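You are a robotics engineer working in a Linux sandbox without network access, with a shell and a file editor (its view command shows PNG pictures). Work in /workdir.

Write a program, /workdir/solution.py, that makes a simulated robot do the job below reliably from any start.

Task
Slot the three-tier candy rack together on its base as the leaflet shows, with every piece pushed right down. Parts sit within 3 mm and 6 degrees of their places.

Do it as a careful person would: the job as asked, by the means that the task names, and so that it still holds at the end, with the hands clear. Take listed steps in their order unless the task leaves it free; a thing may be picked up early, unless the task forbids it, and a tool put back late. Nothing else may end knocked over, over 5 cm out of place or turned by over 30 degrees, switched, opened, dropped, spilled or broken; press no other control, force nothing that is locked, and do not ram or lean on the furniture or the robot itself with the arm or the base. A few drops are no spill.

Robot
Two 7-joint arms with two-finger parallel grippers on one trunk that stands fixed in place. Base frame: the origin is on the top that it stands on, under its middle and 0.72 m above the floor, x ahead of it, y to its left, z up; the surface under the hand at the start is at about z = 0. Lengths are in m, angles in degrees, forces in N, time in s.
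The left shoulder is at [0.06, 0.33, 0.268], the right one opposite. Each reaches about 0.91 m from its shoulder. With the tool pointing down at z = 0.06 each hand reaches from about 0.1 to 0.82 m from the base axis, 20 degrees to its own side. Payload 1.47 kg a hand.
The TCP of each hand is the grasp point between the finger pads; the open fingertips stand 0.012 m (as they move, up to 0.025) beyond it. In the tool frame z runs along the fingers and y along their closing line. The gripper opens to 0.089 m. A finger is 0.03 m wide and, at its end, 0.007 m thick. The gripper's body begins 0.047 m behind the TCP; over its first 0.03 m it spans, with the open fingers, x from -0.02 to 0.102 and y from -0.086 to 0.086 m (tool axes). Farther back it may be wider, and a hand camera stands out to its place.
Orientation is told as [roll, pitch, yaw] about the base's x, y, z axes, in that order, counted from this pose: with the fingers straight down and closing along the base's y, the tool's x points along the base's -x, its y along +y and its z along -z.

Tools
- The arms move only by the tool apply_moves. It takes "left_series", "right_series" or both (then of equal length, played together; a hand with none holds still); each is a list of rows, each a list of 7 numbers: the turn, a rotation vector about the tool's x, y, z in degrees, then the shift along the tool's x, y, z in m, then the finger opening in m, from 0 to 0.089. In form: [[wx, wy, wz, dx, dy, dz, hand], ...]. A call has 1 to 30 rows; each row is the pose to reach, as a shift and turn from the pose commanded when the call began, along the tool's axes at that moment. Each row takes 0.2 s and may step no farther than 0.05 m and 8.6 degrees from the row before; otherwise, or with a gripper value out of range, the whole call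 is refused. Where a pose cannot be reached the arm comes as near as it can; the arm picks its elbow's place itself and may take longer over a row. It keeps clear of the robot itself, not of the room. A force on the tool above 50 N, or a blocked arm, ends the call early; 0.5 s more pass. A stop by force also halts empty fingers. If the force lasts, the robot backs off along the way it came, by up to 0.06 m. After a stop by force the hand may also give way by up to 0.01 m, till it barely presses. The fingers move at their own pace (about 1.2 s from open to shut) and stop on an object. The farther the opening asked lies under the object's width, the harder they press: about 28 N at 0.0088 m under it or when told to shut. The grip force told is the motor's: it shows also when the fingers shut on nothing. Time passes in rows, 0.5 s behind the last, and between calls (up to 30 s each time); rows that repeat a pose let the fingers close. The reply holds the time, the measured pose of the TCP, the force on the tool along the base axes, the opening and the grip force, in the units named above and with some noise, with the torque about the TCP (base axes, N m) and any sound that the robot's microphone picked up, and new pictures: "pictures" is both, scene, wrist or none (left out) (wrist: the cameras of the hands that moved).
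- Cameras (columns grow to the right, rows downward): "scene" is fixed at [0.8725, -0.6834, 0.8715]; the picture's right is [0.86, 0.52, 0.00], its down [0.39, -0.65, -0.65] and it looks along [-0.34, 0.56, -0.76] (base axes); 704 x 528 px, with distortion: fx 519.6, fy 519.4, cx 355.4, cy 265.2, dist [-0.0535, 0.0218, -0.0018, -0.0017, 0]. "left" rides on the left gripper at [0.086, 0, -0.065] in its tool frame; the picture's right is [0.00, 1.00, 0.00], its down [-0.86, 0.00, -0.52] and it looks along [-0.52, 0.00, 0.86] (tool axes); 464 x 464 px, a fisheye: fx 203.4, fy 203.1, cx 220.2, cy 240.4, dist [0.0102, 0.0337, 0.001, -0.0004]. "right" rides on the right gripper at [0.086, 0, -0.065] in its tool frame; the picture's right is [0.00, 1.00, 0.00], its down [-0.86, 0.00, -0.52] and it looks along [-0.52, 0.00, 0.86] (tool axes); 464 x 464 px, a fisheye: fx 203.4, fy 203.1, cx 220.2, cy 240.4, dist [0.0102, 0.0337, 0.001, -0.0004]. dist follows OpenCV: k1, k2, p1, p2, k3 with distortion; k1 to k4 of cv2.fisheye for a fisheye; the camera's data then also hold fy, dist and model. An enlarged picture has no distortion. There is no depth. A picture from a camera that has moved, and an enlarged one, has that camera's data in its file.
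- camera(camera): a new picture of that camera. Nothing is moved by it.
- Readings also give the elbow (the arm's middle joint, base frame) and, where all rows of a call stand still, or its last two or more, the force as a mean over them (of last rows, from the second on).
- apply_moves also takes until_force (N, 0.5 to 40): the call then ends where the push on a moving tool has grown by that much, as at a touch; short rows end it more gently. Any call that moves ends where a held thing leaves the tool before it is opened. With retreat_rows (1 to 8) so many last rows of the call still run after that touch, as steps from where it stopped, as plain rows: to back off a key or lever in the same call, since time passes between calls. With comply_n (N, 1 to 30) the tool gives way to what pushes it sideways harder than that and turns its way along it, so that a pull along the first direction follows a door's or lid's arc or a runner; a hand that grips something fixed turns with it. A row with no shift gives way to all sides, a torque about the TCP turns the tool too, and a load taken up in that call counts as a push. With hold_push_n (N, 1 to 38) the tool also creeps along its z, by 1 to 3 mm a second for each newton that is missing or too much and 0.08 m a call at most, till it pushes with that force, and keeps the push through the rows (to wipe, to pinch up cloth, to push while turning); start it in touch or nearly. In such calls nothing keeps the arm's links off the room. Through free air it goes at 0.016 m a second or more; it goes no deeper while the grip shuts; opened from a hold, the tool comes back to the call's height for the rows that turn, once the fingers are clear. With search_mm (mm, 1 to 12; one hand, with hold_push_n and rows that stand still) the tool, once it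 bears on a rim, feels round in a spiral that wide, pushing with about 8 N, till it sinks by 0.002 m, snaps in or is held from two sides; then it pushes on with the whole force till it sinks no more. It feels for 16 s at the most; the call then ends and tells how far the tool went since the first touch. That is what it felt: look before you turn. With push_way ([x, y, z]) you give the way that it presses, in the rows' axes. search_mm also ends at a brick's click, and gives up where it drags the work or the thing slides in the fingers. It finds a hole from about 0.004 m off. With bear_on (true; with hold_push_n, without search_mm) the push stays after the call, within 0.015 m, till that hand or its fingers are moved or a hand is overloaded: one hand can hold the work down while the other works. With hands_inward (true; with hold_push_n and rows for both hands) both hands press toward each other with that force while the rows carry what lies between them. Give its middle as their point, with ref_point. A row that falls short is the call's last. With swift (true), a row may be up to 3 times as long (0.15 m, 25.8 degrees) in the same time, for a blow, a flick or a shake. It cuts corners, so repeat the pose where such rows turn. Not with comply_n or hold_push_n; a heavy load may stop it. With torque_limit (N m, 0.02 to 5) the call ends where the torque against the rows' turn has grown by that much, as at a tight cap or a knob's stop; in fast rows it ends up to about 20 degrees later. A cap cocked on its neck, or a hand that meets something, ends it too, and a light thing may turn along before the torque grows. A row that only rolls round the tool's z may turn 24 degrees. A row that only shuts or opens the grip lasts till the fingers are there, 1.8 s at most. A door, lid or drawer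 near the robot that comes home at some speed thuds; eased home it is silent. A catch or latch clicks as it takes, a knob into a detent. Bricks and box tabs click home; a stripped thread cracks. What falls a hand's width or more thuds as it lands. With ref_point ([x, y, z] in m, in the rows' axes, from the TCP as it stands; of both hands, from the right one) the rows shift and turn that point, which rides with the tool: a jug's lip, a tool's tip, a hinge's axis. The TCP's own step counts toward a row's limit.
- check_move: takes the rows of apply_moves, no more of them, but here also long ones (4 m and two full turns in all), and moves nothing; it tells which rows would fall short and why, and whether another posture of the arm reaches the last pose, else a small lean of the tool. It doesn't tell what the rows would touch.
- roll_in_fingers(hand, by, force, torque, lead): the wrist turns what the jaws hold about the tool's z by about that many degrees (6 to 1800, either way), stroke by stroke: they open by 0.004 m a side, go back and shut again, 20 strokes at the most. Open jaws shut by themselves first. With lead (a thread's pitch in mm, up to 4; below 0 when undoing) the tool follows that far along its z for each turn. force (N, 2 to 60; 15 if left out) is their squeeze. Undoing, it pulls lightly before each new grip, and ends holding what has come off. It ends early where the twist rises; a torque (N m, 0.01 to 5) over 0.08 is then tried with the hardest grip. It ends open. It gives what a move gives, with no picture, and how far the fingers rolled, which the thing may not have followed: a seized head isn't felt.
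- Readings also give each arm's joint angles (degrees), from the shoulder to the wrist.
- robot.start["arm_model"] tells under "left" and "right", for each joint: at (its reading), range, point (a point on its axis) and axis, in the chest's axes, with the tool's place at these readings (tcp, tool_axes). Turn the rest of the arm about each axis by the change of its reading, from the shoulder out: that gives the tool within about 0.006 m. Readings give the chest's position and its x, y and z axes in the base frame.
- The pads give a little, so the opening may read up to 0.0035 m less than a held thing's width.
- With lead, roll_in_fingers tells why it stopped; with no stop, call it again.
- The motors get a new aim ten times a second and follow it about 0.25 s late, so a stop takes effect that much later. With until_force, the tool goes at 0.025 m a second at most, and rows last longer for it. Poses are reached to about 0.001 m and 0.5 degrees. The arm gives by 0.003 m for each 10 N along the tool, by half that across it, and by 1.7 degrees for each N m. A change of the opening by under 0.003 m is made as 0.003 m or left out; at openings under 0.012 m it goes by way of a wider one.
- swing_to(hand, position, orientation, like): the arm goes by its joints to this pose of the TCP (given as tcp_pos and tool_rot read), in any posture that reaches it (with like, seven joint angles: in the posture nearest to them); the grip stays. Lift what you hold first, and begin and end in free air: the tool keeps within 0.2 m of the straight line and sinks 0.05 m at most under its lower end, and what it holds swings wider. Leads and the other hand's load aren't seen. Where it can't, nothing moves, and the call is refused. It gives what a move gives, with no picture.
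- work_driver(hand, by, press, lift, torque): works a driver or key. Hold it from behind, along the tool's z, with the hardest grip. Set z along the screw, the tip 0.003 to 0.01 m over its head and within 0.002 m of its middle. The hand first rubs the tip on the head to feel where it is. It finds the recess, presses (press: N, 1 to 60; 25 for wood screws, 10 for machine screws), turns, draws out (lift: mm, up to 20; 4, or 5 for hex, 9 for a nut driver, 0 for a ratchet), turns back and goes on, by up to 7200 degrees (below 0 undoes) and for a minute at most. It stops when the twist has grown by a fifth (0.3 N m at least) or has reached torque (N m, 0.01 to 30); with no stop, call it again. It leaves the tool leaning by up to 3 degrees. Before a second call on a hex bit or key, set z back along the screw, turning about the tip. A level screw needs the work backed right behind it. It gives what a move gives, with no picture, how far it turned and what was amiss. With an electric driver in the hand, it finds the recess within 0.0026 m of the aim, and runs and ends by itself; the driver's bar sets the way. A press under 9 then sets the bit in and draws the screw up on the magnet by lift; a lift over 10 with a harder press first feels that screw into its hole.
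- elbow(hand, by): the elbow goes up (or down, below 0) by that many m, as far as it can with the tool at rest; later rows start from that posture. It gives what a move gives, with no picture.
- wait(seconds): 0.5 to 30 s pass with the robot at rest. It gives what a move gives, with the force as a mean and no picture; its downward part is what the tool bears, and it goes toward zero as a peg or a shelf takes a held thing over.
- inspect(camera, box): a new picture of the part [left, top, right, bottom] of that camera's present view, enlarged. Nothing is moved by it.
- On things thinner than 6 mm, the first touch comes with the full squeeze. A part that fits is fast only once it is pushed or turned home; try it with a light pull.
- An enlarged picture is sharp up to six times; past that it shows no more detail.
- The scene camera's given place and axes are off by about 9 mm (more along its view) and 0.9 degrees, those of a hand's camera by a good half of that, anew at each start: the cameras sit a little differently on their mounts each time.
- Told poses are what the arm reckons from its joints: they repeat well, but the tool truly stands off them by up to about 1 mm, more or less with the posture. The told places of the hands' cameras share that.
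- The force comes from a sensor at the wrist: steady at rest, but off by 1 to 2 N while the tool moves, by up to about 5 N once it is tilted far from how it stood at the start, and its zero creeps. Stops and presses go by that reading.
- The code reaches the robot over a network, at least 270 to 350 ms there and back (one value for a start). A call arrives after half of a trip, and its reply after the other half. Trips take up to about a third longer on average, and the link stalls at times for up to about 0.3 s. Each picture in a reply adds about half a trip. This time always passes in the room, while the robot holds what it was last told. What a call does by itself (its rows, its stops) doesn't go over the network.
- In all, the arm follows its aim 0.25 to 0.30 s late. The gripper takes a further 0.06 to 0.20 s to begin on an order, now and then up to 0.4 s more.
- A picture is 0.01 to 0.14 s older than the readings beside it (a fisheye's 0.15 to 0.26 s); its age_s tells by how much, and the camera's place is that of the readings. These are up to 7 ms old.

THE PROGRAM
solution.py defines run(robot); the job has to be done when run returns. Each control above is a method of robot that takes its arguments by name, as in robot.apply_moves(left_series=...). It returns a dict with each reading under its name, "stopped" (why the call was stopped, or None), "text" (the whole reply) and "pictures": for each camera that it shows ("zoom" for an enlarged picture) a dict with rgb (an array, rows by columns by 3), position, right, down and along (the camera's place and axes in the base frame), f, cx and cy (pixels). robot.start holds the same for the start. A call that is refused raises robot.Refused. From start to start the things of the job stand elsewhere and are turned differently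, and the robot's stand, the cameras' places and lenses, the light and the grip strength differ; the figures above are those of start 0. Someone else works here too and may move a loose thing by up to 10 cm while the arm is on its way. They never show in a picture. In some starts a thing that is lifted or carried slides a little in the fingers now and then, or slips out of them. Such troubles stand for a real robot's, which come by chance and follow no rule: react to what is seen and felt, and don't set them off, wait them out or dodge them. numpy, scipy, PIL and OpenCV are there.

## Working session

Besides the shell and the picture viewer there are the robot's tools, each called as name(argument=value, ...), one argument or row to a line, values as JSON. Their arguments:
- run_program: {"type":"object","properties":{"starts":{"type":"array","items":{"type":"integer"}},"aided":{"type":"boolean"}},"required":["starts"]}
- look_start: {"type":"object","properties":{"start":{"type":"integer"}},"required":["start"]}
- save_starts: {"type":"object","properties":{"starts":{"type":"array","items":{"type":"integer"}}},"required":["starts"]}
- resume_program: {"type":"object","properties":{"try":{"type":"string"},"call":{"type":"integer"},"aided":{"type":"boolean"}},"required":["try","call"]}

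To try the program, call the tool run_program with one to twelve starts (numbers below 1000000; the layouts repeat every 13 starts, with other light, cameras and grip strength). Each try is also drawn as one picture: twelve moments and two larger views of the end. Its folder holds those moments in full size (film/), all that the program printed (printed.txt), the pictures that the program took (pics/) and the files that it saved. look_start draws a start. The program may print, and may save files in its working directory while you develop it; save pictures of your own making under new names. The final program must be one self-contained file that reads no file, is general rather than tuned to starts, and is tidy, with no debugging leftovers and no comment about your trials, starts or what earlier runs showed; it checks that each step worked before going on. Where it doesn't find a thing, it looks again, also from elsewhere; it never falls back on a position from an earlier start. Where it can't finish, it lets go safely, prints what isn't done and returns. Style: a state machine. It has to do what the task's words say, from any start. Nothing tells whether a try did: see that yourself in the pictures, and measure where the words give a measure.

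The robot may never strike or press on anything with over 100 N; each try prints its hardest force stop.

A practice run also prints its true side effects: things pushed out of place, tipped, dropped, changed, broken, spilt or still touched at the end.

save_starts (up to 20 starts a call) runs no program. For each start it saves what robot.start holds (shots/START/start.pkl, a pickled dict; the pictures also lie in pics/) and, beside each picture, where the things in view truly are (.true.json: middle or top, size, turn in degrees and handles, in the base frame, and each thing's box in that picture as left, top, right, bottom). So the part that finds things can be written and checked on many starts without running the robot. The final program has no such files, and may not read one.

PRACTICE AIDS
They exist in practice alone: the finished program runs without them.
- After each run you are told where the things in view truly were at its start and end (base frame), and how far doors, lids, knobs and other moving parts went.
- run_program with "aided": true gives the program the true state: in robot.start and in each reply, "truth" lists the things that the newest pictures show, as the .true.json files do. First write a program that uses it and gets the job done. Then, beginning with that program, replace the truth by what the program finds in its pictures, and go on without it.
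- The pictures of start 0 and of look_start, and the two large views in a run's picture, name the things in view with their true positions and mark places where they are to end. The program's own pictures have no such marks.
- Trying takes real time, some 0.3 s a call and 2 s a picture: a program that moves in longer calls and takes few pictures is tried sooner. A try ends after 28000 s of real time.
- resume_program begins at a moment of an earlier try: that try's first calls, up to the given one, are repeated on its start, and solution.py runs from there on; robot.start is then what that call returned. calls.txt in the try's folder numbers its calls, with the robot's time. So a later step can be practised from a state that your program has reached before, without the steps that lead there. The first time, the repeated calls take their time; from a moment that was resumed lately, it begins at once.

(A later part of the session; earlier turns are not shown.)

```bash
cd /workdir/dev; sed -n 1,400p p5_job.py
```

```text
# ---------------------------------------------------------------- the job

RACK_HEIGHT, PARK_HEIGHT = 0.2, 0.33
LOOK_BACK, ENTRY_BACK = 0.07, 0.15
STANDING = (3, 3, 1, 0.5, 0.5, 2)
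LOOSE = (5, 5, 5, 4, 4, 4)
SETBACKS_ALLOWED = 8
SQUARE_ON = [*itertools.product((0, 0.04, -0.04, 0.08, -0.08, 0.12, -0.12), ((0, 0), (30, 0), (-30, 0)))]
ALSO_ASKANCE = [*itertools.product((0, -0.04), ((0, 0), (30, 0), (-30, 0), (75, -30), (-75, 30)))]
DIVIDER_ZONES = np.array([(-0.01, 0.07, 0.03), (-0.13, 0.3, 0.03)])
LEAFLET_LOOKOUTS = ((-0.14, 0.02, 0.37), (-0.12, 0.12, 0.5), (0.1, 0.05, 0.5), (0.1, 0.05, 0.37),
                    (-0.3, 0.12, 0.5), (-0.3, 0.02, 0.37))


class Job:
    """The state machine: each state does one step, checks it and returns the state to go on with.

    A step that fails raises Trouble; `recover` then goes on from what the hands feel.
    """

    def __init__(self, robot):
        self.robot = robot
        self.arms = [Arm(robot, hand) for hand in ("right", "left")]
        self.scene = View(robot.start["pictures"]["scene"])
        self.views = [arm.view(robot.start["pictures"][arm.hand]) for arm in self.arms] + [self.scene]
        self.pieces = kit()
        self.leaflet = Piece("leaflet", Kind([], leaflet_grips(), 0, reversible=False), LEAFLET, None)
        self.leaflet.lost = self.leaflet.loose = True
        self.leaflet_home = self.piece = self.arm = self.grip = self.way = None
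        self.direct, self.drift, self.memory = False, np.eye(4), []
        self.setbacks = collections.Counter()

    def run(self):
        state = self.survey
        while state is not None:
            try:
                state = state()
            except (Trouble, self.robot.Refused) as trouble:
                print(f"{self.piece.name if self.piece else 'Looking round'}: {trouble}")
                self.setbacks[self.piece] += 1
                if self.setbacks[self.piece] > SETBACKS_ALLOWED + 2:
                    state = None if state == self.finish else self.finish
                elif self.piece:
                    state = self.recover
        missing = [piece.name for piece in self.pieces if not piece.done]
        missing += ["putting the leaflet back"] * self.leaflet_astray()
        print("Not done: " + ", ".join(missing) if missing else "The rack is assembled.")

    # ------------------------------------------------------------ what is where

    def things(self):
        """All known things but the one at hand, as (shape, pose)."""
        return [(JIG, np.eye(4)), (BASE, np.eye(4))] + [(p.shape, p.pose) for p in self.pieces + [self.leaflet]
                                                        if p is not self.piece and not p.lost]

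    def solids(self, margin=0.0):
        """The solids of those things, the leaflet's with a margin round them."""
        return [(part, boxes + np.array([[-margin], [margin]]) * (shape is LEAFLET))
                for shape, pose in self.things() for part, boxes in shape.at(pose)]

    def rack(self):
        """The base and the pieces that are set into it, as (shape, pose)."""
        return [(BASE, np.eye(4))] + [(p.shape, p.pose) for p in self.pieces if p.done and p is not self.piece]

    def leaflet_astray(self):
        if self.leaflet_home is None:
            return False
        change = as_nudge(inverse(self.leaflet_home) @ self.leaflet.pose)
        return bool(np.linalg.norm(change[:3]) > 30 or np.linalg.norm(change[3:]) > 12)

    def other(self, arm):
        return self.arms[arm is self.arms[0]]

    def nearest_arm(self, point):
        return min(self.arms, key=lambda arm: np.linalg.norm(arm.chain.shoulder - point))

    # ------------------------------------------------------------ getting about

    def travel(self, arm, pose):
        """Leave the present place, go up until well above everything near the way, and swing over to above a pose."""
        if arm.exit is not None:
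            arm.move((arm.exit, 0.025))
            arm.exit = None
        points = carry(self.leaflet.pose, LEAFLET.points) if self.leaflet.pose is not None else np.zeros((0, 3))
        near = cKDTree(np.linspace(arm.aim[:2, 3], pose[:2, 3], 20)).query(points[:, :2])[0] < 0.2
        floor = 0.06 + points[near, 2].max(initial=0.25 if self.leaflet.lost else RACK_HEIGHT)
        start, end = (arm.within_reach(moved(p, z=max(0.0, floor - corners_of(arm.solids(p))[:, 2].min())))
                      for p in (arm.aim, pose))
        if start[2, 3] > arm.aim[2, 3] + 0.003:
            arm.move((start, 0.045))
        arm.swing(end)

    def park(self, arm):
        if not arm.parked:
            self.travel(arm, at_height(arm.chain.rest @ tool((0.38, 0, 0), 180), PARK_HEIGHT))
            arm.parked = True

    def work_with(self, arm):
        """Make this the working arm, with the other one out of its way."""
        self.park(self.other(arm))
        self.arm = arm

    def stand_off(self, distance):
        """The tool's pose this far before the planned grip."""
        return moved(self.piece.pose @ self.grip.pose, *-distance * self.piece.pose[:3, :3] @ self.way)

    def come_in(self):
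        """Bring the open hand to where its way to the piece begins, and look from there."""
        arm, entry = self.arm, self.arm.within_reach(self.stand_off(ENTRY_BACK))
        self.travel(arm, entry)
        return arm.move((entry, 0.04), opening=self.grip.opening, look=True)

    # ------------------------------------------------------------ planning

    def plan(self):
        """Choose the grip, the way in and the way round that are free and strain the joints least; returns the arm, if any."""
        piece, options = self.piece, []
        obstacles, by_hand_over = self.solids(margin=0.008), (None,) * (piece is not self.leaflet)

        @functools.cache
        def entering(grip, k):
            start = advanced(piece.pose @ grip.pose, -0.0025 * grip.flush)
            way = piece.pose[:3, :3] @ grip.ways[k]
            poses = [moved(start, *-back * way) for back in (0, 0.02, 0.04, LOOK_BACK, 0.11, ENTRY_BACK)]
            poses += [moved(poses[-1], z=up) for up in (0.04, 0.08, 0.12)]
            worst = 0.0
            for step, pose in enumerate(poses):
                if worst < np.inf:
                    around = obstacles + piece.solids() * (step > 3)
                    worst = max(worst, tightness(clearance(hand_solids(pose, grip.opening), around)))
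            return worst, poses[5], poses[3], piece.pose @ grip.pose

        def hardship(arm, grip, k, goal):
            cost, entry, *path = entering(grip, k)
            if cost < np.inf and goal is not None:
                end = goal @ grip.pose
                high = moved(end, z=0.1)
                path += [between(path[1], high, 0.5), high, end]
                cost += self.placing(grip, goal)
            if cost < np.inf:
                entry = arm.within_reach(entry)
                hands = [solid for part in (0, 0.33, 0.67) for solid in hand_solids(between(entry, path[0], part), grip.opening)]
                cost += arm.chain.strain(path, obstacles) + arm.chain.strain([entry]) / 100 + tightness(clearance(hands, obstacles)) / 100
            if cost < np.inf and goal is None:
                cost += min(piece.kind.partners(grip).values(), default=10 if grip.flush else np.inf)
            return cost

        for arm, grip in itertools.product(self.arms, piece.kind.grips):
            start = piece.pose @ grip.pose
            cost = (grip.cost + 3 * piece.spurned[grip] + 3 * (1 + start[2, 2])
                    + 14 * np.linalg.norm((start[:3, 3] - arm.chain.shoulder)[:2])
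                    + 0.5 * (arm is not self.arm) + 0.3 * (grip is not self.grip))
            for k, goal in itertools.product(range(len(grip.ways)), piece.goals() * grip.final + by_hand_over):
                turn = 630 if goal is None else np.linalg.norm(as_nudge(inverse(piece.pose) @ goal)[3:])
                if start[2, 2] < 0.1:
                    options.append((cost + k + turn / 90, arm, grip, k, goal))
        best = (np.inf,)
        for cost, *option in sorted(options, key=lambda option: option[0]):
            if cost < best[0]:
                best = min(best, (cost + hardship(*option), *option), key=lambda option: option[0])
        if best[0] == np.inf:
            return None
        _, arm, self.grip, k, goal = best
        self.way, self.direct = self.grip.ways[k], goal is not None
        piece.goal = goal if self.direct else piece.goal
        return arm

    def placing(self, grip, goal):
        """The cost of setting the piece into the rack with this grip, best with the camera before the rack."""
        end = goal @ grip.pose
        gap = clearance(hand_solids(end, min(grip.opening, grip.width + 0.012)), self.solids(margin=0.008))
        return tightness(gap) + (end[0, 0] < -0.5)

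    def meetings(self, giver):
        """Ways to pass the piece to the other hand, as (cost, its grip, the goal, the piece's pose)."""
        piece, taker = self.piece, self.other(giver)
        across = unit(taker.chain.shoulder - giver.chain.shoulder)
        ahead = frame(yaw=giver.chain.ahead)[:3, 0]
        middle = (giver.chain.shoulder + taker.chain.shoulder) / 2 + 0.32 * ahead + 0.1 * EZ
        for grip, nearness in piece.kind.partners(giver.grip).items():
            cost, k = min((self.placing(grip, goal) + taker.chain.strain([moved(goal @ grip.pose, z=z) for z in (0.1, 0)]), k)
                          for k, goal in enumerate(piece.goals()))
            giving, taking = inverse(giver.hold), grip.pose
            own = pointing((giving + taking)[:3, 3] / 2, (giving - taking)[:3, 2], (giving + taking)[:3, 2] + 0.01 * EY)
            for lean in (0, 30, -30, 60) if cost < np.inf else ():
                pose = pointing(middle, across, np.sin(lean * DEG) * ahead - np.cos(lean * DEG) * EZ) @ inverse(own)
                strain = giver.chain.strain([pose @ giving, advanced(pose @ giving, -0.1)])
                strain += taker.chain.strain([advanced(pose @ taking, -ENTRY_BACK), pose @ taking])
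                yield cost + strain + nearness + 3 * piece.spurned[grip] + abs(lean) / 30, grip, piece.goals()[k], pose

    def pushes(self):
        """Ways to push a fallen piece lengthwise or crosswise with shut fingers, as (cost, arm, first pose, last pose)."""
        piece, obstacles = self.piece, self.solids(margin=0.008)
        if piece is self.leaflet or not piece.loose:
            return
        corners, middle = corners_of(piece.solids()), piece.middle()
        height = max(corners[:, 2].min() + 0.0025, (corners[:, 2].min() + middle[2]) / 2)
        touch = min(0.0, clearance(piece.solids(), obstacles)) - 0.0015
        for turn, length in itertools.product(range(0, 360, 90), (0.03, 0.06, 0.09)):
            axes = frame(middle, heading(piece.pose) + turn)
            way, behind = axes[:3, 0], carry(inverse(axes), corners)[:, 0].min() - 0.022
            track = [moved(piece.pose, *way * part + 0.002 * EZ) for part in np.linspace(0, length, 7)]
            if ((middle + length * way)[0] > max(middle[0], 0.13)
                    or any(clearance(piece.shape.at(pose), obstacles) < touch for pose in track)):
                continue
            options = []
            for arm, yaw, tilt in itertools.product(self.arms, range(0, 360, 90), (0, 22, -22)):
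                first = advanced(axes @ tool((behind, 0, 0), yaw, tilt), -fingertip(0))
                first = moved(first, z=height - corners_of(hand_solids(first, 0))[:, 2].min())
                path = [moved(first, *way * part) for part in np.linspace(0, length + 0.01, 5)]
                path = [advanced(first, -back) for back in (0.1, 0.05)] + path + [advanced(path[-1], -0.05)]
                cost = max(tightness(clearance(hand_solids(pose, 0), obstacles)) for pose in path)
                if cost < np.inf and clearance(hand_solids(first, 0), piece.solids()) > 0:
                    options.append((cost + arm.chain.strain(path, obstacles) + abs(tilt) / 20 - 30 * length, arm, first, path[-2]))
            yield from sorted((option for option in options if option[0] < np.inf), key=lambda option: option[0])[:1]

    # ------------------------------------------------------------ seeing

    def overlook(self, points):
        """An enlarged picture of these points from the scene camera, in a list that is empty if it is of no use."""
        if self.scene is None:
            return []
        view = enlarge(self.robot, "scene", self.scene, points)
        view.hiders = [solid for arm in self.arms for solid in hand_solids(arm.pose, arm.gap)]
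        return [view]

    def close_up(self, arm, centre, radius):
        """An enlarged picture round a point from the camera of a hand that has just had a look."""
        across = arm.sight.pose[:3, :2].T
        close = enlarge(self.robot, arm.hand, arm.sight, centre + radius * np.vstack([across, -across]), widest=0.65)
        close.hiders += hand_solids(self.other(arm).pose, self.other(arm).gap)
        return close

    def look_from(self, arm, eye, target, stances):
        """Have a hand look at a point from a place; tells whether it could."""
        pose = arm.lookout(np.array(eye), target, stances)
        if pose is not None:
            with contextlib.suppress(Trouble):
                self.travel(arm, pose)
                return arm.move(opening=0.012, look=True) is not None
        return False

    def look_at(self, centre, radius, eyes, count):
        """So many enlarged pictures round a point, from the first of these places that the nearer hand can reach."""
        self.work_with(self.nearest_arm(centre))
        views = (self.close_up(self.arm, centre, radius) for eye in eyes if self.look_from(self.arm, eye, centre, SQUARE_ON))
        return list(itertools.islice(views, count))

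    def look_round(self, centre, radius, count=5):
        bearing = self.nearest_arm(centre).chain.bearing(centre)
        eyes = [centre * [1, 1, 0] + carry(frame(yaw=bearing + turn), (out, 0, 0.37))
                for turn, out in ((180, 0.2), (100, 0.17), (260, 0.17), (0, 0.06), (180, 0.06))]
        return self.look_at(centre, radius, eyes, count)

    def watch(self):
        """Have the idle hand look at the piece's place from its own side of the rack, as nearly face on as it can."""
        idle, goal = self.other(self.arm), self.piece.goal
        own, busy = (arm.chain.bearing(np.zeros(3)) + 180 for arm in (idle, self.arm))
        eyes = [carry(frame(yaw=own + np.sign(wrap(own - busy)) * turn), (0.36, 0, 0.38)) for turn in range(-15, 76, 15)]
        for eye in sorted(eyes, key=lambda eye: -abs(eye @ goal[:3, 1])):
            if idle.sight is None:
                self.look_from(idle, eye, goal[:3, 3] + 0.05 * EZ, ALSO_ASKANCE)

    def side_views(self, pose):
        """Enlarged pictures of the piece at this pose, with the rack below it, from the scene camera and the idle hand."""
        idle, centre = self.other(self.arm), carry(pose, self.piece.shape.middle) - 0.03 * EZ
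        views = self.overlook(centre + 0.16 * np.vstack([np.eye(3), -np.eye(3)]))
        return views + ([self.close_up(idle, centre, 0.15)] if idle.sight else [])

    def placed(self, views, in_the_way=()):
        """Those views that show the rack clearly, with their cameras' poses corrected by it."""
        clear = []
        for view in views:
            seen = [Sighting(view, shape, lambda x, pose=pose: inverse(view.pose @ nudge(x)) @ pose, [*self.solids(), *in_the_way])
                    for shape, pose in self.rack()]
            start = best_of(seen, grid(np.zeros(6), {3: (0.6, 0.06), 4: (0.6, 0.06)}), 1.5)
            x, _ = fit(seen, start, (1.5, 1.5, 1.5, 0.3, 0.3, 0.2), (3, 2, 1.5, 1.5), np.zeros(6))
            self.last_placed = (view.data["f"], x, support(seen, x))
            if support(seen, x) > 0.5:
                view.pose = view.pose @ nudge(x)
                clear.append(view)
        return clear

    def match(self, views, pose, spread, **options):
        return Match(views, self.piece.shape, pose, spread, self.solids(), **options)

    def convincing(self, found):
        if found.shape in (SHELF, TOP_SHELF) and abs(found.pose[2, 2]) > 0.7:
            rival = Match([s.view for s in found.sightings], TOP_SHELF if found.shape is SHELF else SHELF, found.pose,
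                          STANDING, self.solids())
            return found.support > 0.6 and found.slots > max(0.5, rival.slots)
        return found.support > 0.4

    def recognise(self, view, spread):
        """Measure the piece in a new view, with the earlier ones if it is loose; tells whether it is there."""
        piece = self.piece
        if piece.loose:
            self.views = self.views[-4:] + [self.close_up(self.arm, piece.middle(), piece.shape.radius + 0.015)]
            found = self.match(self.views, piece.pose, LOOSE, reaches=(10, 6, 4, 2.5, 1.5, 1.5))
            there = found.support > 0.4 and support(found.sightings[-1:], found.change) > 0.3
        else:
            found = self.match([view], piece.pose, spread)
            there, found.pose = self.convincing(found), frame(found.pose[:3, 3], heading(found.pose))
        if there:
            piece.pose = found.pose
        return there

    def identify(self, view):
        """Pick the piece out where it should be, or else in the place of another one of its kind."""
        piece = self.piece
        if self.recognise(view, STANDING):
            return True
        for twin in self.pieces:
            if twin.kind is piece.kind and twin is not piece and not (twin.done or twin.loose or piece.loose):
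                piece.pose, twin.pose = twin.pose, piece.pose
                if self.recognise(view, STANDING):
                    return True
                piece.pose, twin.pose = twin.pose, piece.pose
        return False

    def discover(self, views, shape, centre, radius, guesses):
        """The best match of a shape with the edges that the known things don't explain, in each of its flips."""
        if len(views) < 3:
            return []
        for view in views:
            things = self.things()
            for earlier in self.memory if shape is DIVIDER else ():
                if np.abs(as_nudge(inverse(earlier.pose) @ view.pose)).max() < 4:
                    view.compare(earlier, [solid for pose in self.piece.kind.stock for solid in shape.at(pose)])
                    things = [thing for thing in things if thing[0] is shape]
            view.ignore(things, self.solids())
        matches = [Match(views, shape, guess, (8, 8, 8, 4, 4, 4), self.solids(), reaches=(9, 6, 4, 2.5, 1.5))
                   for guess in likely_poses(views, shape, centre, radius, self.solids()) + guesses]
        matches = [Match(views, shape, best.pose @ flip, LOOSE, self.solids())
                   for best in sorted(matches, key=lambda found: found.evidence)[-1:] for flip in shape.flips]
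        return matches * any(found.evidence > 0.15 for found in matches)

    def follow_board(self):
        """Go on from the board's new place if the scene camera shows that it has been moved; tells whether it has."""
        places = []
        for view in self.overlook(JIG.points * 1.25):
            for guess in [np.eye(4)] + scan(view, JIG, np.eye(4), 0.12, range(-25, 26), count=3, cell=3 * MM):
                solids = [(guess @ part, boxes) for part, boxes in self.solids()]
                seen = [Sighting(view, shape, lambda x, pose=pose: inverse(view.pose) @ guess @ nudge(x) @ pose, solids)
                        for shape, pose in self.things() if shape is not LEAFLET]
                x, _ = fit(seen, np.zeros(6), (5, 5, 0, 0, 0, 1), (3, 2, 1.5))
                places.append((support(seen, x) + 0.15 * (not places), guess @ nudge(x)))
        quality, jig = max(places, key=lambda place: place[0], default=(0, np.eye(4)))
        if quality < 0.6 or np.abs(as_nudge(jig) * [1, 1, 1, 4, 4, 4]).max() < 4:
            return False
        for arm in self.arms:
            arm.rebase(jig)
        self.scene.pose, self.views, self.memory = inverse(jig) @ self.scene.pose, [], []
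        if self.leaflet_home is not None:
            self.leaflet.pose, self.leaflet_home = inverse(jig) @ self.leaflet.pose, inverse(jig) @ self.leaflet_home
        return True

    def measure(self, wrist):
        """Measure how the piece sits in the fingers (`slip`) and how the arm is off against the rack (`drift`)."""
        arm, shape, others = self.arm, self.piece.shape, self.solids()
        grip, pose = inverse(arm.grip.pose), wrist.tool @ arm.hold
        rack = [Sighting(wrist, part, lambda x, place=place: inverse(wrist.tool @ nudge(x[6:]) @ arm.mount) @ place,
                         others + shape.at(pose))
                for part, place in self.rack()]
        held = [Sighting(wrist, shape, lambda x: inverse(arm.mount) @ nudge(x[:6]) @ grip, others)]
        held += [Sighting(view, shape, lambda x, view=view: inverse(view.pose) @ wrist.tool @ nudge(x[6:]) @ nudge(x[:6]) @ grip, others)
                 for view in self.placed(self.side_views(pose), shape.at(pose))]
        arm_spread, slip_spread = (1, 1, 1, 0.2, 0.2, 0.2), (3, 1, 5, 0.5, 3, 0.5)
        kept, _ = fit(rack, np.r_[arm.slip, np.zeros(6)], (0,) * 6 + arm_spread)
        if support(rack, kept) < 0.5 and self.follow_board():
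            raise Trouble("the board has been moved")
        downward = np.r_[-wrist.tool[2, :3] * [1, 0, 1], np.zeros(9)]
        sunk = best_of(held, kept + np.arange(-4, 16, 0.5)[:, None] * downward, 1.5)
        anyhow = best_of(held, grid(kept, {0: (9, 1.5), 2: (10.5, 1.5), 4: (10, 1)}), 2.0)
        results = []
        for x, doubt in ((kept, 0.0), (sunk, 0.01), (anyhow, 0.08)):
            x = best_of(held, grid(x, {1: (2, 0.4), 5: (1, 0.33)}), 1.0)
            x = best_of(held, grid(x, {0: (1.5, 0.5), 2: (1.5, 0.5), 4: (1, 0.33)}), 1.0)
            x, _ = fit(rack + held, x, slip_spread + arm_spread, (3, 2, 1.5, 1.5), np.r_[arm.slip * [1, 0, 1, 0, 1, 0], [0] * 6])
            results.append((support(held, x) - doubt, x))
        quality, x = max(results, key=lambda result: result[0])
        arm.slip, self.drift = x[:6], wrist.tool @ nudge(x[6:]) @ inverse(wrist.tool)
        return quality

    def examine(self, views):
        """Make sure that the piece sits in its place; if it doesn't, note where it is."""
        piece = self.piece
        found = self.match(views, piece.goal, (2, 2, 2, 1, 1, 1))
        raised = self.match(views, moved(piece.goal, z=0.012), LOOSE, spans={2: (14, 2), 4: (8, 1)})
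        found = raised if raised.support > found.support + 0.1 else found
        piece.pose, piece.lost, self.views = found.pose, found.support < 0.35, []
        if not piece.settle():
            raise Trouble("it does not sit in its place")

    def tool_for(self, x=0.0, z=0.0):
        """The tool's pose that holds the piece this far from its place."""
        return inverse(self.drift) @ moved(self.piece.goal, x=x, z=z) @ inverse(self.arm.hold)
```

```bash
cd /workdir/dev; sed -n 401,780p p5_job.py
```

```text
    def above_seat(self):
        return (self.drift @ self.arm.pose @ self.arm.hold)[2, 3] - self.piece.goal[2, 3]

    def hover(self):
        """How far before and above its place the piece is held for measuring."""
        piece = self.piece
        if piece.passes is None:
            return 0.0, piece.kind.entry + 0.01
        return piece.passes[1], piece.passes[0] - piece.goal[2, 3] + 0.01

    def touch_down(self):
        """Lower what the working hand holds until it bears, and let go of it there."""
        arm, piece = self.arm, self.piece
        depth = corners_of(arm.solids(arm.aim))[:, 2].min() - TABLE_Z * MM
        hold, arm.grip = arm.hold, None
        arm.move((moved(arm.aim, z=-depth - 0.005), 0.004), until_force=4)
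        piece.pose, piece.loose, self.views = arm.pose @ hold, True, []
        arm.set_fingers(min(arm.gap + 0.018, 0.089))
        arm.aim = arm.pose
        arm.exit = advanced(arm.aim, -LOOK_BACK)

    # ------------------------------------------------------------ states: getting to know the place

    def survey(self):
        """Find the base, first in the pictures at hand and then from above the table."""
        lookouts = [(arm, x) for x in (0.35, 0.5) for arm in self.arms]
        while self.views or lookouts:
            if self.views:
                view = self.views.pop(0)
            else:
                arm, x = lookouts.pop(0)
                self.work_with(arm)
                self.travel(arm, tool((x, arm.chain.shoulder[1] / 3, PARK_HEIGHT), 180))
                view = arm.move(look=True)
            guesses = scan(view, BASE, frame((0.5, 0, 0.03)), 0.4, range(0, 360, 4), cell=3 * MM)
            best = max((Match([view], BASE, pose, (10, 10, 15, 1, 1, 3)) for pose in guesses),
                       key=lambda found: found.support + found.slots)
            if best.support > 0.87 and best.slots > 0.87 and best.seen > 0.8:
                for arm in self.arms:
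                    arm.rebase(frame(best.pose[:3, 3], heading(best.pose)))
                return self.calibrate
        raise Trouble("the base is not to be seen")

    def calibrate(self):
        """Look at the bare base from five poses to learn one hand camera's mount and the base's exact pose."""
        arm = next(arm for arm in self.arms if not arm.calibrated)
        self.work_with(arm)
        centre = frame(yaw=arm.chain.bearing(np.zeros(3)))
        poses = [arm.within_reach(centre @ tool(position, 180 + turn, tilt)) for position, turn, tilt in (
            ((-0.04, -0.15, 0.24), -45, 0), ((0, 0, 0.14), -90, 0), ((-0.09, 0, 0.14), 0, 20),
            ((0, 0, 0.14), 90, 0), ((-0.04, 0.15, 0.24), 45, 0))]
        self.travel(arm, poses[0])
        views = [arm.move((pose, 0.04), opening=0.025, look=True) for pose in poses]
        guesses = scan(views[1], BASE, np.eye(4), 0.05, [*range(-4, 5, 2), *range(176, 185, 2)], count=2)
        quality, mount, jig = max((hand_eye(views, guess) for guess in guesses), key=lambda result: result[0])
        if quality < 0.85:
            raise Trouble("the base cannot be measured")
        arm.mount, arm.calibrated = mount, True
        for other in self.arms:
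            if other is arm or not other.calibrated:
                other.rebase(jig)
        return self.register if all(arm.calibrated for arm in self.arms) else self.calibrate

    def register(self):
        """Find the base in the scene camera's enlarged picture, which places that camera in the jig's frame."""
        for arm in self.arms:
            self.park(arm)
        self.scene.pose = inverse(self.arms[0].origin) @ self.scene.told
        views, stock = self.overlook(BASE.points * 1.2), [solid for piece in self.pieces for solid in piece.solids()]
        guesses = [Match(views, BASE_SLOTS, guess, (10, 10, 20, 1, 1, 2), stock, reaches=(12, 8, 4, 2)).pose
                   for guess in scan(views[0], BASE, np.eye(4), 0.08, range(-3, 4), count=3)]
        found = max((Match(views, BASE, guess, (10, 10, 20, 1.5, 1.5, 2), stock, reaches=(4, 3, 2, 1.5, 1.5))
                     for guess in guesses), key=lambda found: found.support + found.slots)
        self.scene.pose = inverse(found.pose) @ self.scene.pose
        if min(found.support, found.slots) < 0.92:
            print("The scene camera does not show the base clearly; going on with the hands' cameras alone.")
            self.scene = None
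        return self.scout

    def scout(self):
        """Find the leaflet, which stands by the dividers and may lie or lean over them."""
        leaflet, known = self.leaflet, [self.leaflet.pose] * (self.leaflet_home is not None)
        centre = leaflet.middle() if known else np.array([-0.25, 0.38, 0.1])
        self.views = self.look_at(centre, 0.35, LEAFLET_LOOKOUTS, count=4)
        matches = self.discover(self.views, LEAFLET, centre, 0.3, known)

        def plausibility(found):
            """Its face is the same any way round and its foot is often hidden, but it rests low and on the table."""
            heights = carry(found.pose, LEAFLET.points)[:, 2]
            likeness = sum(np.trace(found.pose[:3, :3].T @ pose[:3, :3]) for pose in known)
            return found.evidence + 0.1 * likeness - 3 * heights.mean() - 10 * (heights.min() < (TABLE_Z - 20) * MM)

        if matches:
            leaflet.pose = max(matches, key=plausibility).pose
            self.leaflet_home = self.leaflet_home if known else leaflet.pose
        leaflet.lost = not matches
        return self.choose

    # ------------------------------------------------------------ states: one piece

    def choose(self):
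        """Go on with the next piece. A leaflet that lies over the board is moved off it first, and back at the end."""
        leaflet = self.leaflet
        self.piece = next((piece for piece in self.pieces if not piece.done), None)
        if self.piece and self.setbacks[self.piece] > SETBACKS_ALLOWED:
            self.piece = None
        if not leaflet.lost and self.setbacks[leaflet] <= SETBACKS_ALLOWED:
            overhang = corners_of(leaflet.solids())[:, 0].max() + BOARD_X * MM
            if overhang > 0.01 if self.piece else self.leaflet_astray():
                leaflet.goal = moved(leaflet.pose, x=-overhang - 0.04) if self.piece else self.leaflet_home
                self.piece = leaflet
        if self.piece is None:
            return self.inspect
        return self.memorise if self.piece.shape is DIVIDER and not (self.memory or self.piece.loose) else self.find

    def memorise(self):
        """Take pictures of where the dividers travel; one that falls there is small, and best found by what has changed."""
        self.memory = [view for centre in DIVIDER_ZONES for view in self.look_round(centre, 0.2)]
        return self.find

    def find(self):
        """Go to where the piece should be and look for it."""
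        piece = self.piece
        look_again = self.scout if piece is self.leaflet else self.search
        if piece.lost:
            return look_again
        for looks in range(5):
            arm = self.plan()
            if arm is None or piece.spurned.total() >= 4 and any(self.pushes()):
                return self.poke
            change = as_nudge(inverse(arm.aim) @ arm.within_reach(self.stand_off(ENTRY_BACK)))
            if looks and arm is self.arm and np.abs(change).max() < 20:
                return self.approach
            self.work_with(arm)
            if not self.identify(self.come_in()):
                piece.lost = True
                self.setbacks[piece] += 1
                return look_again
            if piece is not self.leaflet and piece.settle():
                return self.choose
        raise Trouble("it is not seen twice in the same place")

    def search(self):
        """Look for a piece that has fallen or been moved: round its last place first, then all along the board."""
        piece = self.piece
        self.follow_board()
        last = np.r_[piece.middle()[:2], 0.03]
        first, then = (sorted(places, key=lambda place: np.linalg.norm(place - last)) for places in (
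            DIVIDER_ZONES if piece.shape is DIVIDER else [last],
            np.array([*itertools.product((0.05, -0.2), (-0.4, -0.2, 0, 0.2, 0.4), [0.03])])))
        for centre in first + then:
            views = self.look_round(centre, 0.2)
            matches = self.discover(views, piece.shape, centre, 0.2, piece.kind.stock + [piece.goal])
            if matches:
                piece.found_at(max(matches, key=lambda found: found.evidence).pose)
                piece.settle()
                self.views = views
                return self.choose
        self.setbacks[piece] += SETBACKS_ALLOWED // 2
        raise Trouble("it is nowhere to be seen")

    def poke(self):
        """Push a fallen piece that no grip can get at, if possible to where one can, and look for it again."""
        piece, start = self.piece, self.piece.pose
        pushes = sorted(self.pushes(), key=lambda push: push[0])
        piece.lost, piece.spurned = True, collections.Counter()
        self.setbacks[piece] += 1
        if not pushes:
            raise Trouble("no hand can get at it")
        for _, arm, first, last in pushes + pushes[:1]:
            piece.pose = last @ inverse(first) @ start
            if self.plan():
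                break
        self.work_with(arm)
        entry = arm.within_reach(advanced(first, -ENTRY_BACK))
        self.travel(arm, entry)
        arm.move((entry, 0.04), (advanced(first, -0.05), 0.02), opening=0.0)
        arm.move((first, 0.005), until_force=4)
        if arm.pose[2, 3] < first[2, 3] + 0.004:
            arm.move((at_height(last, arm.aim[2, 3]), 0.005), until_force=10)
        arm.exit = advanced(arm.aim, -LOOK_BACK)
        return self.search

    def approach(self):
        """Come close to the piece and measure it again."""
        arm = self.arm
        arm.exit = arm.within_reach(self.stand_off(ENTRY_BACK))
        view = arm.move((arm.exit, 0.02), (self.stand_off(LOOK_BACK), 0.03), opening=self.grip.opening, look=True)
        if not self.recognise(view, (3, 3, 0.5, 0.2, 0.2, 2)):
            raise Trouble("it is not where it was")
        return self.grasp

    def grasp(self):
        """Bring the open fingers round the piece, shut them and check that they hold it."""
        piece, arm, grip = self.piece, self.arm, self.grip
        growth = fingertip(grip.width) - fingertip(grip.opening)
        if grip.flush:
            arm.move((self.stand_off(0.05), 0.01), (self.stand_off(0.012), 0.005), (self.stand_off(-growth - 0.003), 0.0015),
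                     until_force=4)
            depth = (inverse(self.stand_off(0)) @ arm.pose)[2, 3] - growth
            free = depth > -0.0035
            if free:
                arm.move((self.stand_off(-depth), 0.003))
        else:
            arm.move((self.stand_off(0.05), 0.01), (self.stand_off(0), 0.005), until_force=7)
            free = not arm.stopped
        if not (free and arm.take(piece.shape, grip, piece.pose)):
            piece.spurned[grip] += 1
            arm.set_fingers(grip.opening)
            arm.move((self.stand_off(LOOK_BACK), 0.015))
            raise Trouble("the fingers missed it" if free else "the fingers met something")
        giver = self.other(arm)
        if giver.grip:
            giver.let_go(0.008)
            giver.move((advanced(giver.aim, -0.04), 0.01), (advanced(giver.aim, -0.1), 0.025))
            arm.exit = None
            self.park(giver)
            return self.transport
        return self.shift if piece is self.leaflet else self.lift

    def shift(self):
        """Raise the leaflet, aslant if it is tucked under a piece, and set it down at its goal; then see where it rests."""
        arm, pieces = self.arm, [solid for piece in self.pieces for solid in piece.solids()]
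        end = self.leaflet.goal @ inverse(arm.hold)
        height = max(arm.aim[2, 3], end[2, 3]) + 0.035
        up = max((at_height(moved(arm.aim, x, y), height) for x, y in ((0, 0), (0, 0.04), (0, -0.04), (-0.04, 0))),
                 key=lambda up: min(0.0, *(clearance(arm.solids(between(arm.aim, up, t)), pieces) for t in (0.2, 0.4, 0.7))))
        arm.move((up, 0.004), (at_height(end, height), 0.005), until_force=15)
        self.touch_down()
        self.setbacks[self.leaflet] += 1
        return self.scout

    def lift(self):
        """Raise the piece out of where it stands and bring it into the open."""
        arm = self.arm
        arm.move((moved(arm.aim, z=0.036), 0.005), until_force=15)
        if arm.stopped:
            self.piece.spurned[arm.grip] += 1
            self.touch_down()
            raise Trouble("it is caught on something")
        if arm.exit is not None:
            arm.move((at_height(arm.exit, max(arm.exit[2, 3], arm.aim[2, 3])), 0.03))
            arm.exit = None
        return self.transport if self.direct else self.hand_over

    def hand_over(self):
        """Hold the piece out between the arms, for the other hand to take it as the rack needs it."""
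        piece, giver = self.piece, self.arm
        cost, grip, goal, pose = min(self.meetings(giver), key=lambda meeting: meeting[0], default=(np.inf,) * 4)
        if cost == np.inf:
            return self.put_down
        self.travel(giver, pose @ inverse(giver.hold))
        view = giver.move((pose @ inverse(giver.hold), 0.02), look=True)
        found = self.match([view], giver.pose @ giver.hold, LOOSE, reaches=(10, 6, 4, 2.5, 1.5))
        piece.pose, piece.goal, piece.loose, self.views = found.pose, goal, True, [view]
        self.arm, self.grip, self.way, self.direct = self.other(giver), grip, grip.ways[-1], True
        if not self.recognise(self.come_in(), LOOSE):
            raise Trouble("the second hand does not see it")
        return self.approach

    def put_down(self):
        """Lay the piece flat on a free part of the board or the table, where it can be gripped anew."""
        arm = self.arm
        places = [tool((x, y, 0.06), yaw) for x, y in ((0.08, 0.3), (-0.28, -0.05)) for yaw in range(0, 360, 45)]
        pose = min(places, key=lambda place: arm.chain.strain([place]) + tightness(
            clearance(arm.solids(moved(place, z=-0.03)), self.solids(margin=0.02)) / 5))
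        self.travel(arm, pose)
        arm.move((pose, 0.03))
        self.touch_down()
        return self.find

    def transport(self):
        """Carry the piece over its place, no higher than it has to go."""
        arm, obstacles = self.arm, self.solids()
        self.drift = np.eye(4)
        end = self.tool_for(*self.hover())
        for height in np.arange(max(arm.aim[2, 3], end[2, 3] + 0.02), 0.6, 0.015):
            up, over = (arm.within_reach(at_height(pose, height)) for pose in (arm.aim, end))
            path = [between(up, over, part) for part in np.linspace(0, 1, 15)]
            if all(clearance(arm.solids(pose), obstacles) > 0.025 for pose in path):
                break
        if arm.chain.strain(path[::2]) < np.inf and up[2, 2] < -0.6:
            arm.move((up, 0.03), (up, 0.03), (over, 0.035))
        else:
            self.travel(arm, over)
        self.watch()
        self.measure(arm.move((over, 0.03), look=True))
        return self.align

    def align(self):
        """Hold the piece just above its slots and measure it there until it is in line."""
        arm = self.arm
        for _ in range(4):
            hover = self.tool_for(*self.hover())
            level = arm.within_reach(at_height(hover, max(hover[2, 3] + 0.015, arm.aim[2, 3])))
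            clear = at_height(hover, min(level[2, 3], hover[2, 3] + 0.06))
            arm.move((level, 0.01), (clear, 0.025), (moved(hover, z=0.015), 0.015))
            self.measure(arm.move((hover, 0.005), until_force=6, look=True))
            if np.abs(as_nudge(inverse(arm.aim) @ self.tool_for(*self.hover()))).max() < 1.5:
                break
        return self.insert

    def insert(self):
        """Lower the piece into its slots, giving way sideways, and push it down onto its seat."""
        piece, arm = self.piece, self.arm
        aside, lift = self.hover()
        if piece.passes is not None:
            arm.move((self.tool_for(aside, lift - 0.002), 0.004), (self.tool_for(aside, lift - 0.014), 0.004), until_force=6)
            if arm.stopped:
                raise Trouble("it meets the rack on its way down")
            aside, lift = piece.passes[2], lift - 0.01
        arm.move((self.tool_for(aside, lift - 0.004), 0.004))
        arm.move((self.tool_for(aside, -0.01), 0.0022), until_force=10, comply_n=1.5)
        if abs(self.above_seat()) > 0.0025:
            self.measure(arm.move(look=True))
        if piece.kind.entry / 2 < self.above_seat() < piece.kind.entry + 0.003:
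            arm.move(hold_push_n=10, search_mm=3, push_way=(-arm.aim[2, :3]).tolist())
            arm.aim = arm.pose
        if self.above_seat() > piece.kind.entry / 2:
            raise Trouble(f"it stops {self.above_seat() / MM:.0f} mm above its seat")
        return self.release

    def release(self):
        """Let go, draw back and check in the pictures that the piece sits in its place."""
        piece, arm = self.piece, self.arm
        arm.let_go(0.006)
        piece.pose, piece.loose = piece.goal, True
        view = arm.move((moved(arm.aim, z=0.03), 0.015), (moved(arm.aim, z=LOOK_BACK), 0.03), look=True)
        self.examine(self.placed([view] + self.side_views(piece.goal), piece.solids()) or [view])
        return self.choose

    def recover(self):
        """Go on from what the hands feel: with the piece if one of them still holds it well, else by finding it anew."""
        piece, reply = self.piece, self.robot.wait(seconds=1)
        for arm in self.arms:
            arm.read(reply)
            arm.aim = arm.pose
            if arm.grip and not arm.pinches():
                piece.pose, piece.lost, piece.loose, arm.grip = arm.pose @ arm.hold, True, True, None
        holder = next((arm for arm in self.arms if arm.grip), None)
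        if holder is not self.arm and not piece.lost:
            piece.spurned[self.grip] += 1
            self.direct = False
        if holder is None:
            return self.choose
        piece.lost = False
        self.work_with(holder)
        if holder.feels(holder.grip) and piece is not self.leaflet and self.setbacks[piece] <= SETBACKS_ALLOWED:
            return self.lift
        self.touch_down()
        return self.choose

    # ------------------------------------------------------------ states: the end

    def inspect(self):
        """Look the rack over once more."""
        views = self.look_round(0.08 * EZ, 0.17, count=3)
        self.park(self.arm)
        views = self.placed(views + self.overlook(np.vstack([carry(p.goal, p.shape.points) for p in self.pieces])))
        for self.piece in [piece for piece in self.pieces if piece.done and views]:
            self.examine(views)
        return self.finish

    def finish(self):
        """Leave with empty hands."""
        for self.arm in self.arms:
            if self.arm.grip:
                self.touch_down()
            self.park(self.arm)


def run(robot):
    Job(robot).run()
```

```bash
cd /workdir/dev; cat replay.py; cat dbg.py | head -60; ls ../runs; ls ../runs/023* | head; grep -n "hand_over\|second hand" ../runs/023*/*/notes.txt | head -30
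```

```text
# offline helpers: rebuild views from a debug log
for f in 'p1_model p2_vision p3_arm p4_kit p5_job dbg'.split(): exec(compile(open('/workdir/dev/%s.py'%f).read(),'/workdir/dev/%s.py'%f,'exec'))
class FakeRobot:
    class Refused(Exception): pass
    def __init__(s,start): s.start=start; s.next=None
    def inspect(s,**k): return s.next
OLD2NEW=frame(roll=60.3-90)@frame((0,0.0015,0.1525))
def load(path): return pickle.load(open('/workdir/runs/'+path+'/log.pkl','rb'))
def job_at(log,snap,n):
    job=Job(FakeRobot(log[0][3]))
    for a in job.arms:
        a.rebase(snap['cal'][a.hand][1]); a.mount=snap['cal'][a.hand][0]
        a.read([l[3] for l in log[:n+1] if a.hand+'_tcp_pos' in l[3]][-1]); a.aim=a.pose
        if a.hand==snap['hand']: job.arm=a
    for p,a,b,c in zip(job.pieces,snap['poses'],snap['goals'],snap['done']): p.pose,p.goal,p.done=a,b,c
    p=job.piece=(job.pieces+[job.leaflet])[snap['piece']] if snap['piece'] is not None else None
    job.drift=snap['drift']
    if snap['scene'] is None: job.scene=None
    else: job.scene.pose=snap['scene']
    if 'holds' in snap:
        for q,a,b in zip(job.pieces,snap['loose'],snap['lost']): q.loose,q.lost=a,b
        job.way,job.direct=snap['way'],snap['direct']
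        if 'leaf' in snap: job.leaflet.pose,job.leaflet.lost,job.leaflet.goal,job.leaflet_home=snap['leaf']
        elif snap['leaflet'] is not None and abs(snap['leaflet'][1,3])<0.7: job.leaflet.pose,job.leaflet.lost=snap['leaflet']@OLD2NEW,False
        mk=lambda g: None if g is None else Grip(*g)
        job.grip=mk(snap['grip'])
        for a in job.arms: a.grip,a.slip=mk(snap['holds'][a.hand][0]),snap['holds'][a.hand][1].copy(); a.shape=p.shape if p else None
    elif p is not None and snap['grip'] is not None:
        job.grip=job.arm.grip=Grip(snap['grip'],[-EZ],6,8,0,True,False); job.arm.slip=snap['slip'].copy(); job.arm.shape=p.shape
    return job
def state_at(states,n): return [s for s in states if s['n0']<=n<s['n1']][-1]
def wrist_at(job,log,n):
    h=[h for h in log[n][3]['pictures'] if h in('left','right')][0]; a=[a for a in job.arms if a.hand==h][0]; a.read(log[n][3]); return a.view(log[n][3]['pictures'][h])
def zoom_at(job,log,n):
    job.robot.next=log[n][3]
    cam=log[n][2]['camera']
    if cam=='scene':
        for a in job.arms: a.read([l[3] for l in log[:n+1] if a.hand+'_tcp_pos' in l[3]][-1])
        return job.overlook(BASE.points)[0]
    for a in job.arms: a.read([l[3] for l in log[:n+1] if a.hand+'_tcp_pos' in l[3]][-1])
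    k=max(i for i in range(n) if cam in (log[i][3].get('pictures') or {})); w=wrist_at(job,log,k); job.arm=[a for a in job.arms if a.hand==cam][0]
    return job.close_up(w,w.pose[:3,3]+0.3*w.pose[:3,2],0.1)
def remeasure(log,m):
    job=job_at(log,m,m['n']); w=wrist_at(job,log,m['n']); job.robot.next=log[m['n']+1][3]; job.quality=job.measure(w); return job
def shots(run):
    out={}
    for k,d in pickle.load(open('/workdir/runs/%s/shots.pkl'%run,'rb')).items():
        v=View.__new__(View); v.__dict__=d; v.novel=np.ones((*v.image.shape[:2],1),np.float32); v.hiders=[]; out[k]=v
    return out
import pickle, glob, sys, time
from PIL import Image, ImageDraw
np.set_printoptions(precision=2,suppress=True,linewidth=170)
def mont(ims,cols,out='/tmp/m.png'):
    ims=[i if isinstance(i,Image.Image) else Image.fromarray(i) for i in ims]
    w=max(i.width for i in ims); h=max(i.height for i in ims)
    W=Image.new('RGB',(w*cols,h*((len(ims)+cols-1)//cols)))
    for j,i in enumerate(ims): W.paste(i,(w*(j%cols),h*(j//cols)))
    W.save(out)
def draw(ss,x,k=2,crop=None,text=''):
    v=ss[0].view
    im=Image.fromarray(cv2.resize(v.data['rgb'],None,fx=k,fy=k,interpolation=cv2.INTER_CUBIC)); d=ImageDraw.Draw(im)
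    for s in ss:
        if s.view is not v: continue
        s.choose(x); s.search(1.5)
        if not len(s.points): continue
        ok=(s.weight>0.15*s.share)&(np.abs(s.misses(x))<0.8)
        for p,o in zip((s.pixels+.5)*k-.5,ok): d.rectangle([p[0]-.4,p[1]-.4,p[0]+.6,p[1]+.6],fill=(0,255,255) if o else (255,0,0))
    if crop: im=im.crop([c*k for c in crop])
    ImageDraw.Draw(im).text((3,3),text,fill='yellow')
    return im
def toolpose(r,h):
    a=r[h+'_tool_rot']; return tool(r[h+'_tcp_pos'],0)*1 if 0 else frame(r[h+'_tcp_pos'],a[2],a[1],a[0])@POINTING_DOWN
def load8(path='../runs/008_start0/log.pkl'):
    L=pickle.load(open(path,'rb')); out=[]; st={}
    for t,r in L:
        st.update({k:v for k,v in r.items() if k!='pictures'})
        if r.get('pictures'):
            h,p=list(r['pictures'].items())[0]; v=View(p); v.tag=t; v.hand=h; v.tool=toolpose(st,h); v.gap=st[h+'_finger_gap']; v.hiders=[(v.tool,gripper_boxes(v.gap))]; v.truth=st.get('truth'); out.append(v)
    return out
MOUNT=np.eye(4); _a=np.radians(31.2)
MOUNT[:3,:3]=np.array([[0,1,0],[-np.cos(_a),0,-np.sin(_a)],[-np.sin(_a),0,np.cos(_a)]]).T; MOUNT[:3,3]=(0.086,0,-0.065)
def P(u,v,z,yaw): return frame((u*MM,v*MM,z*MM),yaw)
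def load8c():
    V=load8(); cal=pickle.load(open('cal8.pkl','rb')); J0=frame((0.535,-0.055,0.029))
    for v in V:
        x,off=cal[v.hand]; v.told[:3,3]-=off; v.pose=v.told@nudge(x[:6]); v.J=J0@nudge(x[6:]); v.tool=v.told@inverse(MOUNT); v.hiders=[(v.tool,gripper_boxes(v.gap))]
    return V
def wire(im,view,pose,boxes,k=1,col='red'):
    d=ImageDraw.Draw(im)
    for b in boxes:
        for ax in range(3):
            for i in (0,1):
                for j in (0,1):
                    o=[a for a in range(3) if a!=ax]; p=np.zeros((12,3)); p[:,ax]=np.linspace(b[0,ax],b[1,ax],12); p[:,o[0]]=b[i,o[0]]; p[:,o[1]]=b[j,o[1]]
                    q=carry(inverse(view.pose)@pose,p)
                    if (q[:,2]>0.005).all(): d.line([tuple(x) for x in (view.project(q)+.5)*k-.5],fill=col)
    return im
def big(view,k=1): return Image.fromarray(cv2.resize(view.data['rgb'],None,fx=k,fy=k,interpolation=cv2.INTER_CUBIC))
def ortho(v,z,xr,yr,s=2.0,st=20):
    X,Y=np.meshgrid(np.arange(*xr,1/s),np.arange(*yr,1/s)); P=np.dstack([X,Y,0*X+z])*MM
    im=Image.fromarray(cv2.remap(v.data['rgb'],v.project(carry(inverse(v.pose),P)).astype(np.float32),None,cv2.INTER_CUBIC)); d=ImageDraw.Draw(im)
    for t in range(-1000,1000,st):
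        x=(t-xr[0])*s; y=(t-yr[0])*s
        d.text((x+2,2),str(t),fill='blue'); d.text((2,y),str(t),fill='blue')
        for t2 in range(-1000,1000,st): y2=(t2-yr[0])*s; d.rectangle([x-1,y2-1,x,y2],fill='blue')
    return im
002_start1
003_start1
004_start0
005_start0
006_start0
008_start0
009_start0
010_start1
010_start2
010_start3
010_start4
010_start5
010_start6
011_start1
011_start3
012_start1
012_start3
013_start0
013_start10
013_start11
013_start12
013_start13
013_start14
013_start2
013_start4
013_start5
013_start6
013_start7
013_start9
014_start0
014_start1
014_start8
014_start9
015_start0
016_start0
017_start0
017_start1
017_start8
017_start9
018_start15
018_start16
018_start17
018_start18
018_start19
018_start20
018_start21
018_start22
018_start23
018_start24
018_start25
018_start26
019_start27
019_start28
019_start34
019_start35
020_start27
020_start28
020_start29
020_start30
020_start31
020_start32
020_start47
020_start48
021_start33
021_start36
021_start37
021_start38
021_start60
021_start61
021_start73
022_start39
022_start40
022_start41
022_start42
022_start43
022_start44
022_start45
022_start46
022_start49
022_start50
022_start51
022_start52
023_start43
023_start44
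023_start45
023_start46
023_start49
023_start50
023_start53
023_start54
023_start55
023_start56
023_start57
023_start58
024_start100
024_start101
024_start102
024_start103
024_start104
024_start105
024_start106
024_start107
024_start108
024_start109
025_start106
025_start109
026_start106
026_start109
026_start110
026_start111
026_start112
026_start114
../runs/023_start43:
calls.txt
film
film.png
log.pkl
notes.txt
pics
printed.txt
solution.py
grep: ../runs/023*/*/notes.txt: No such file or directory
```

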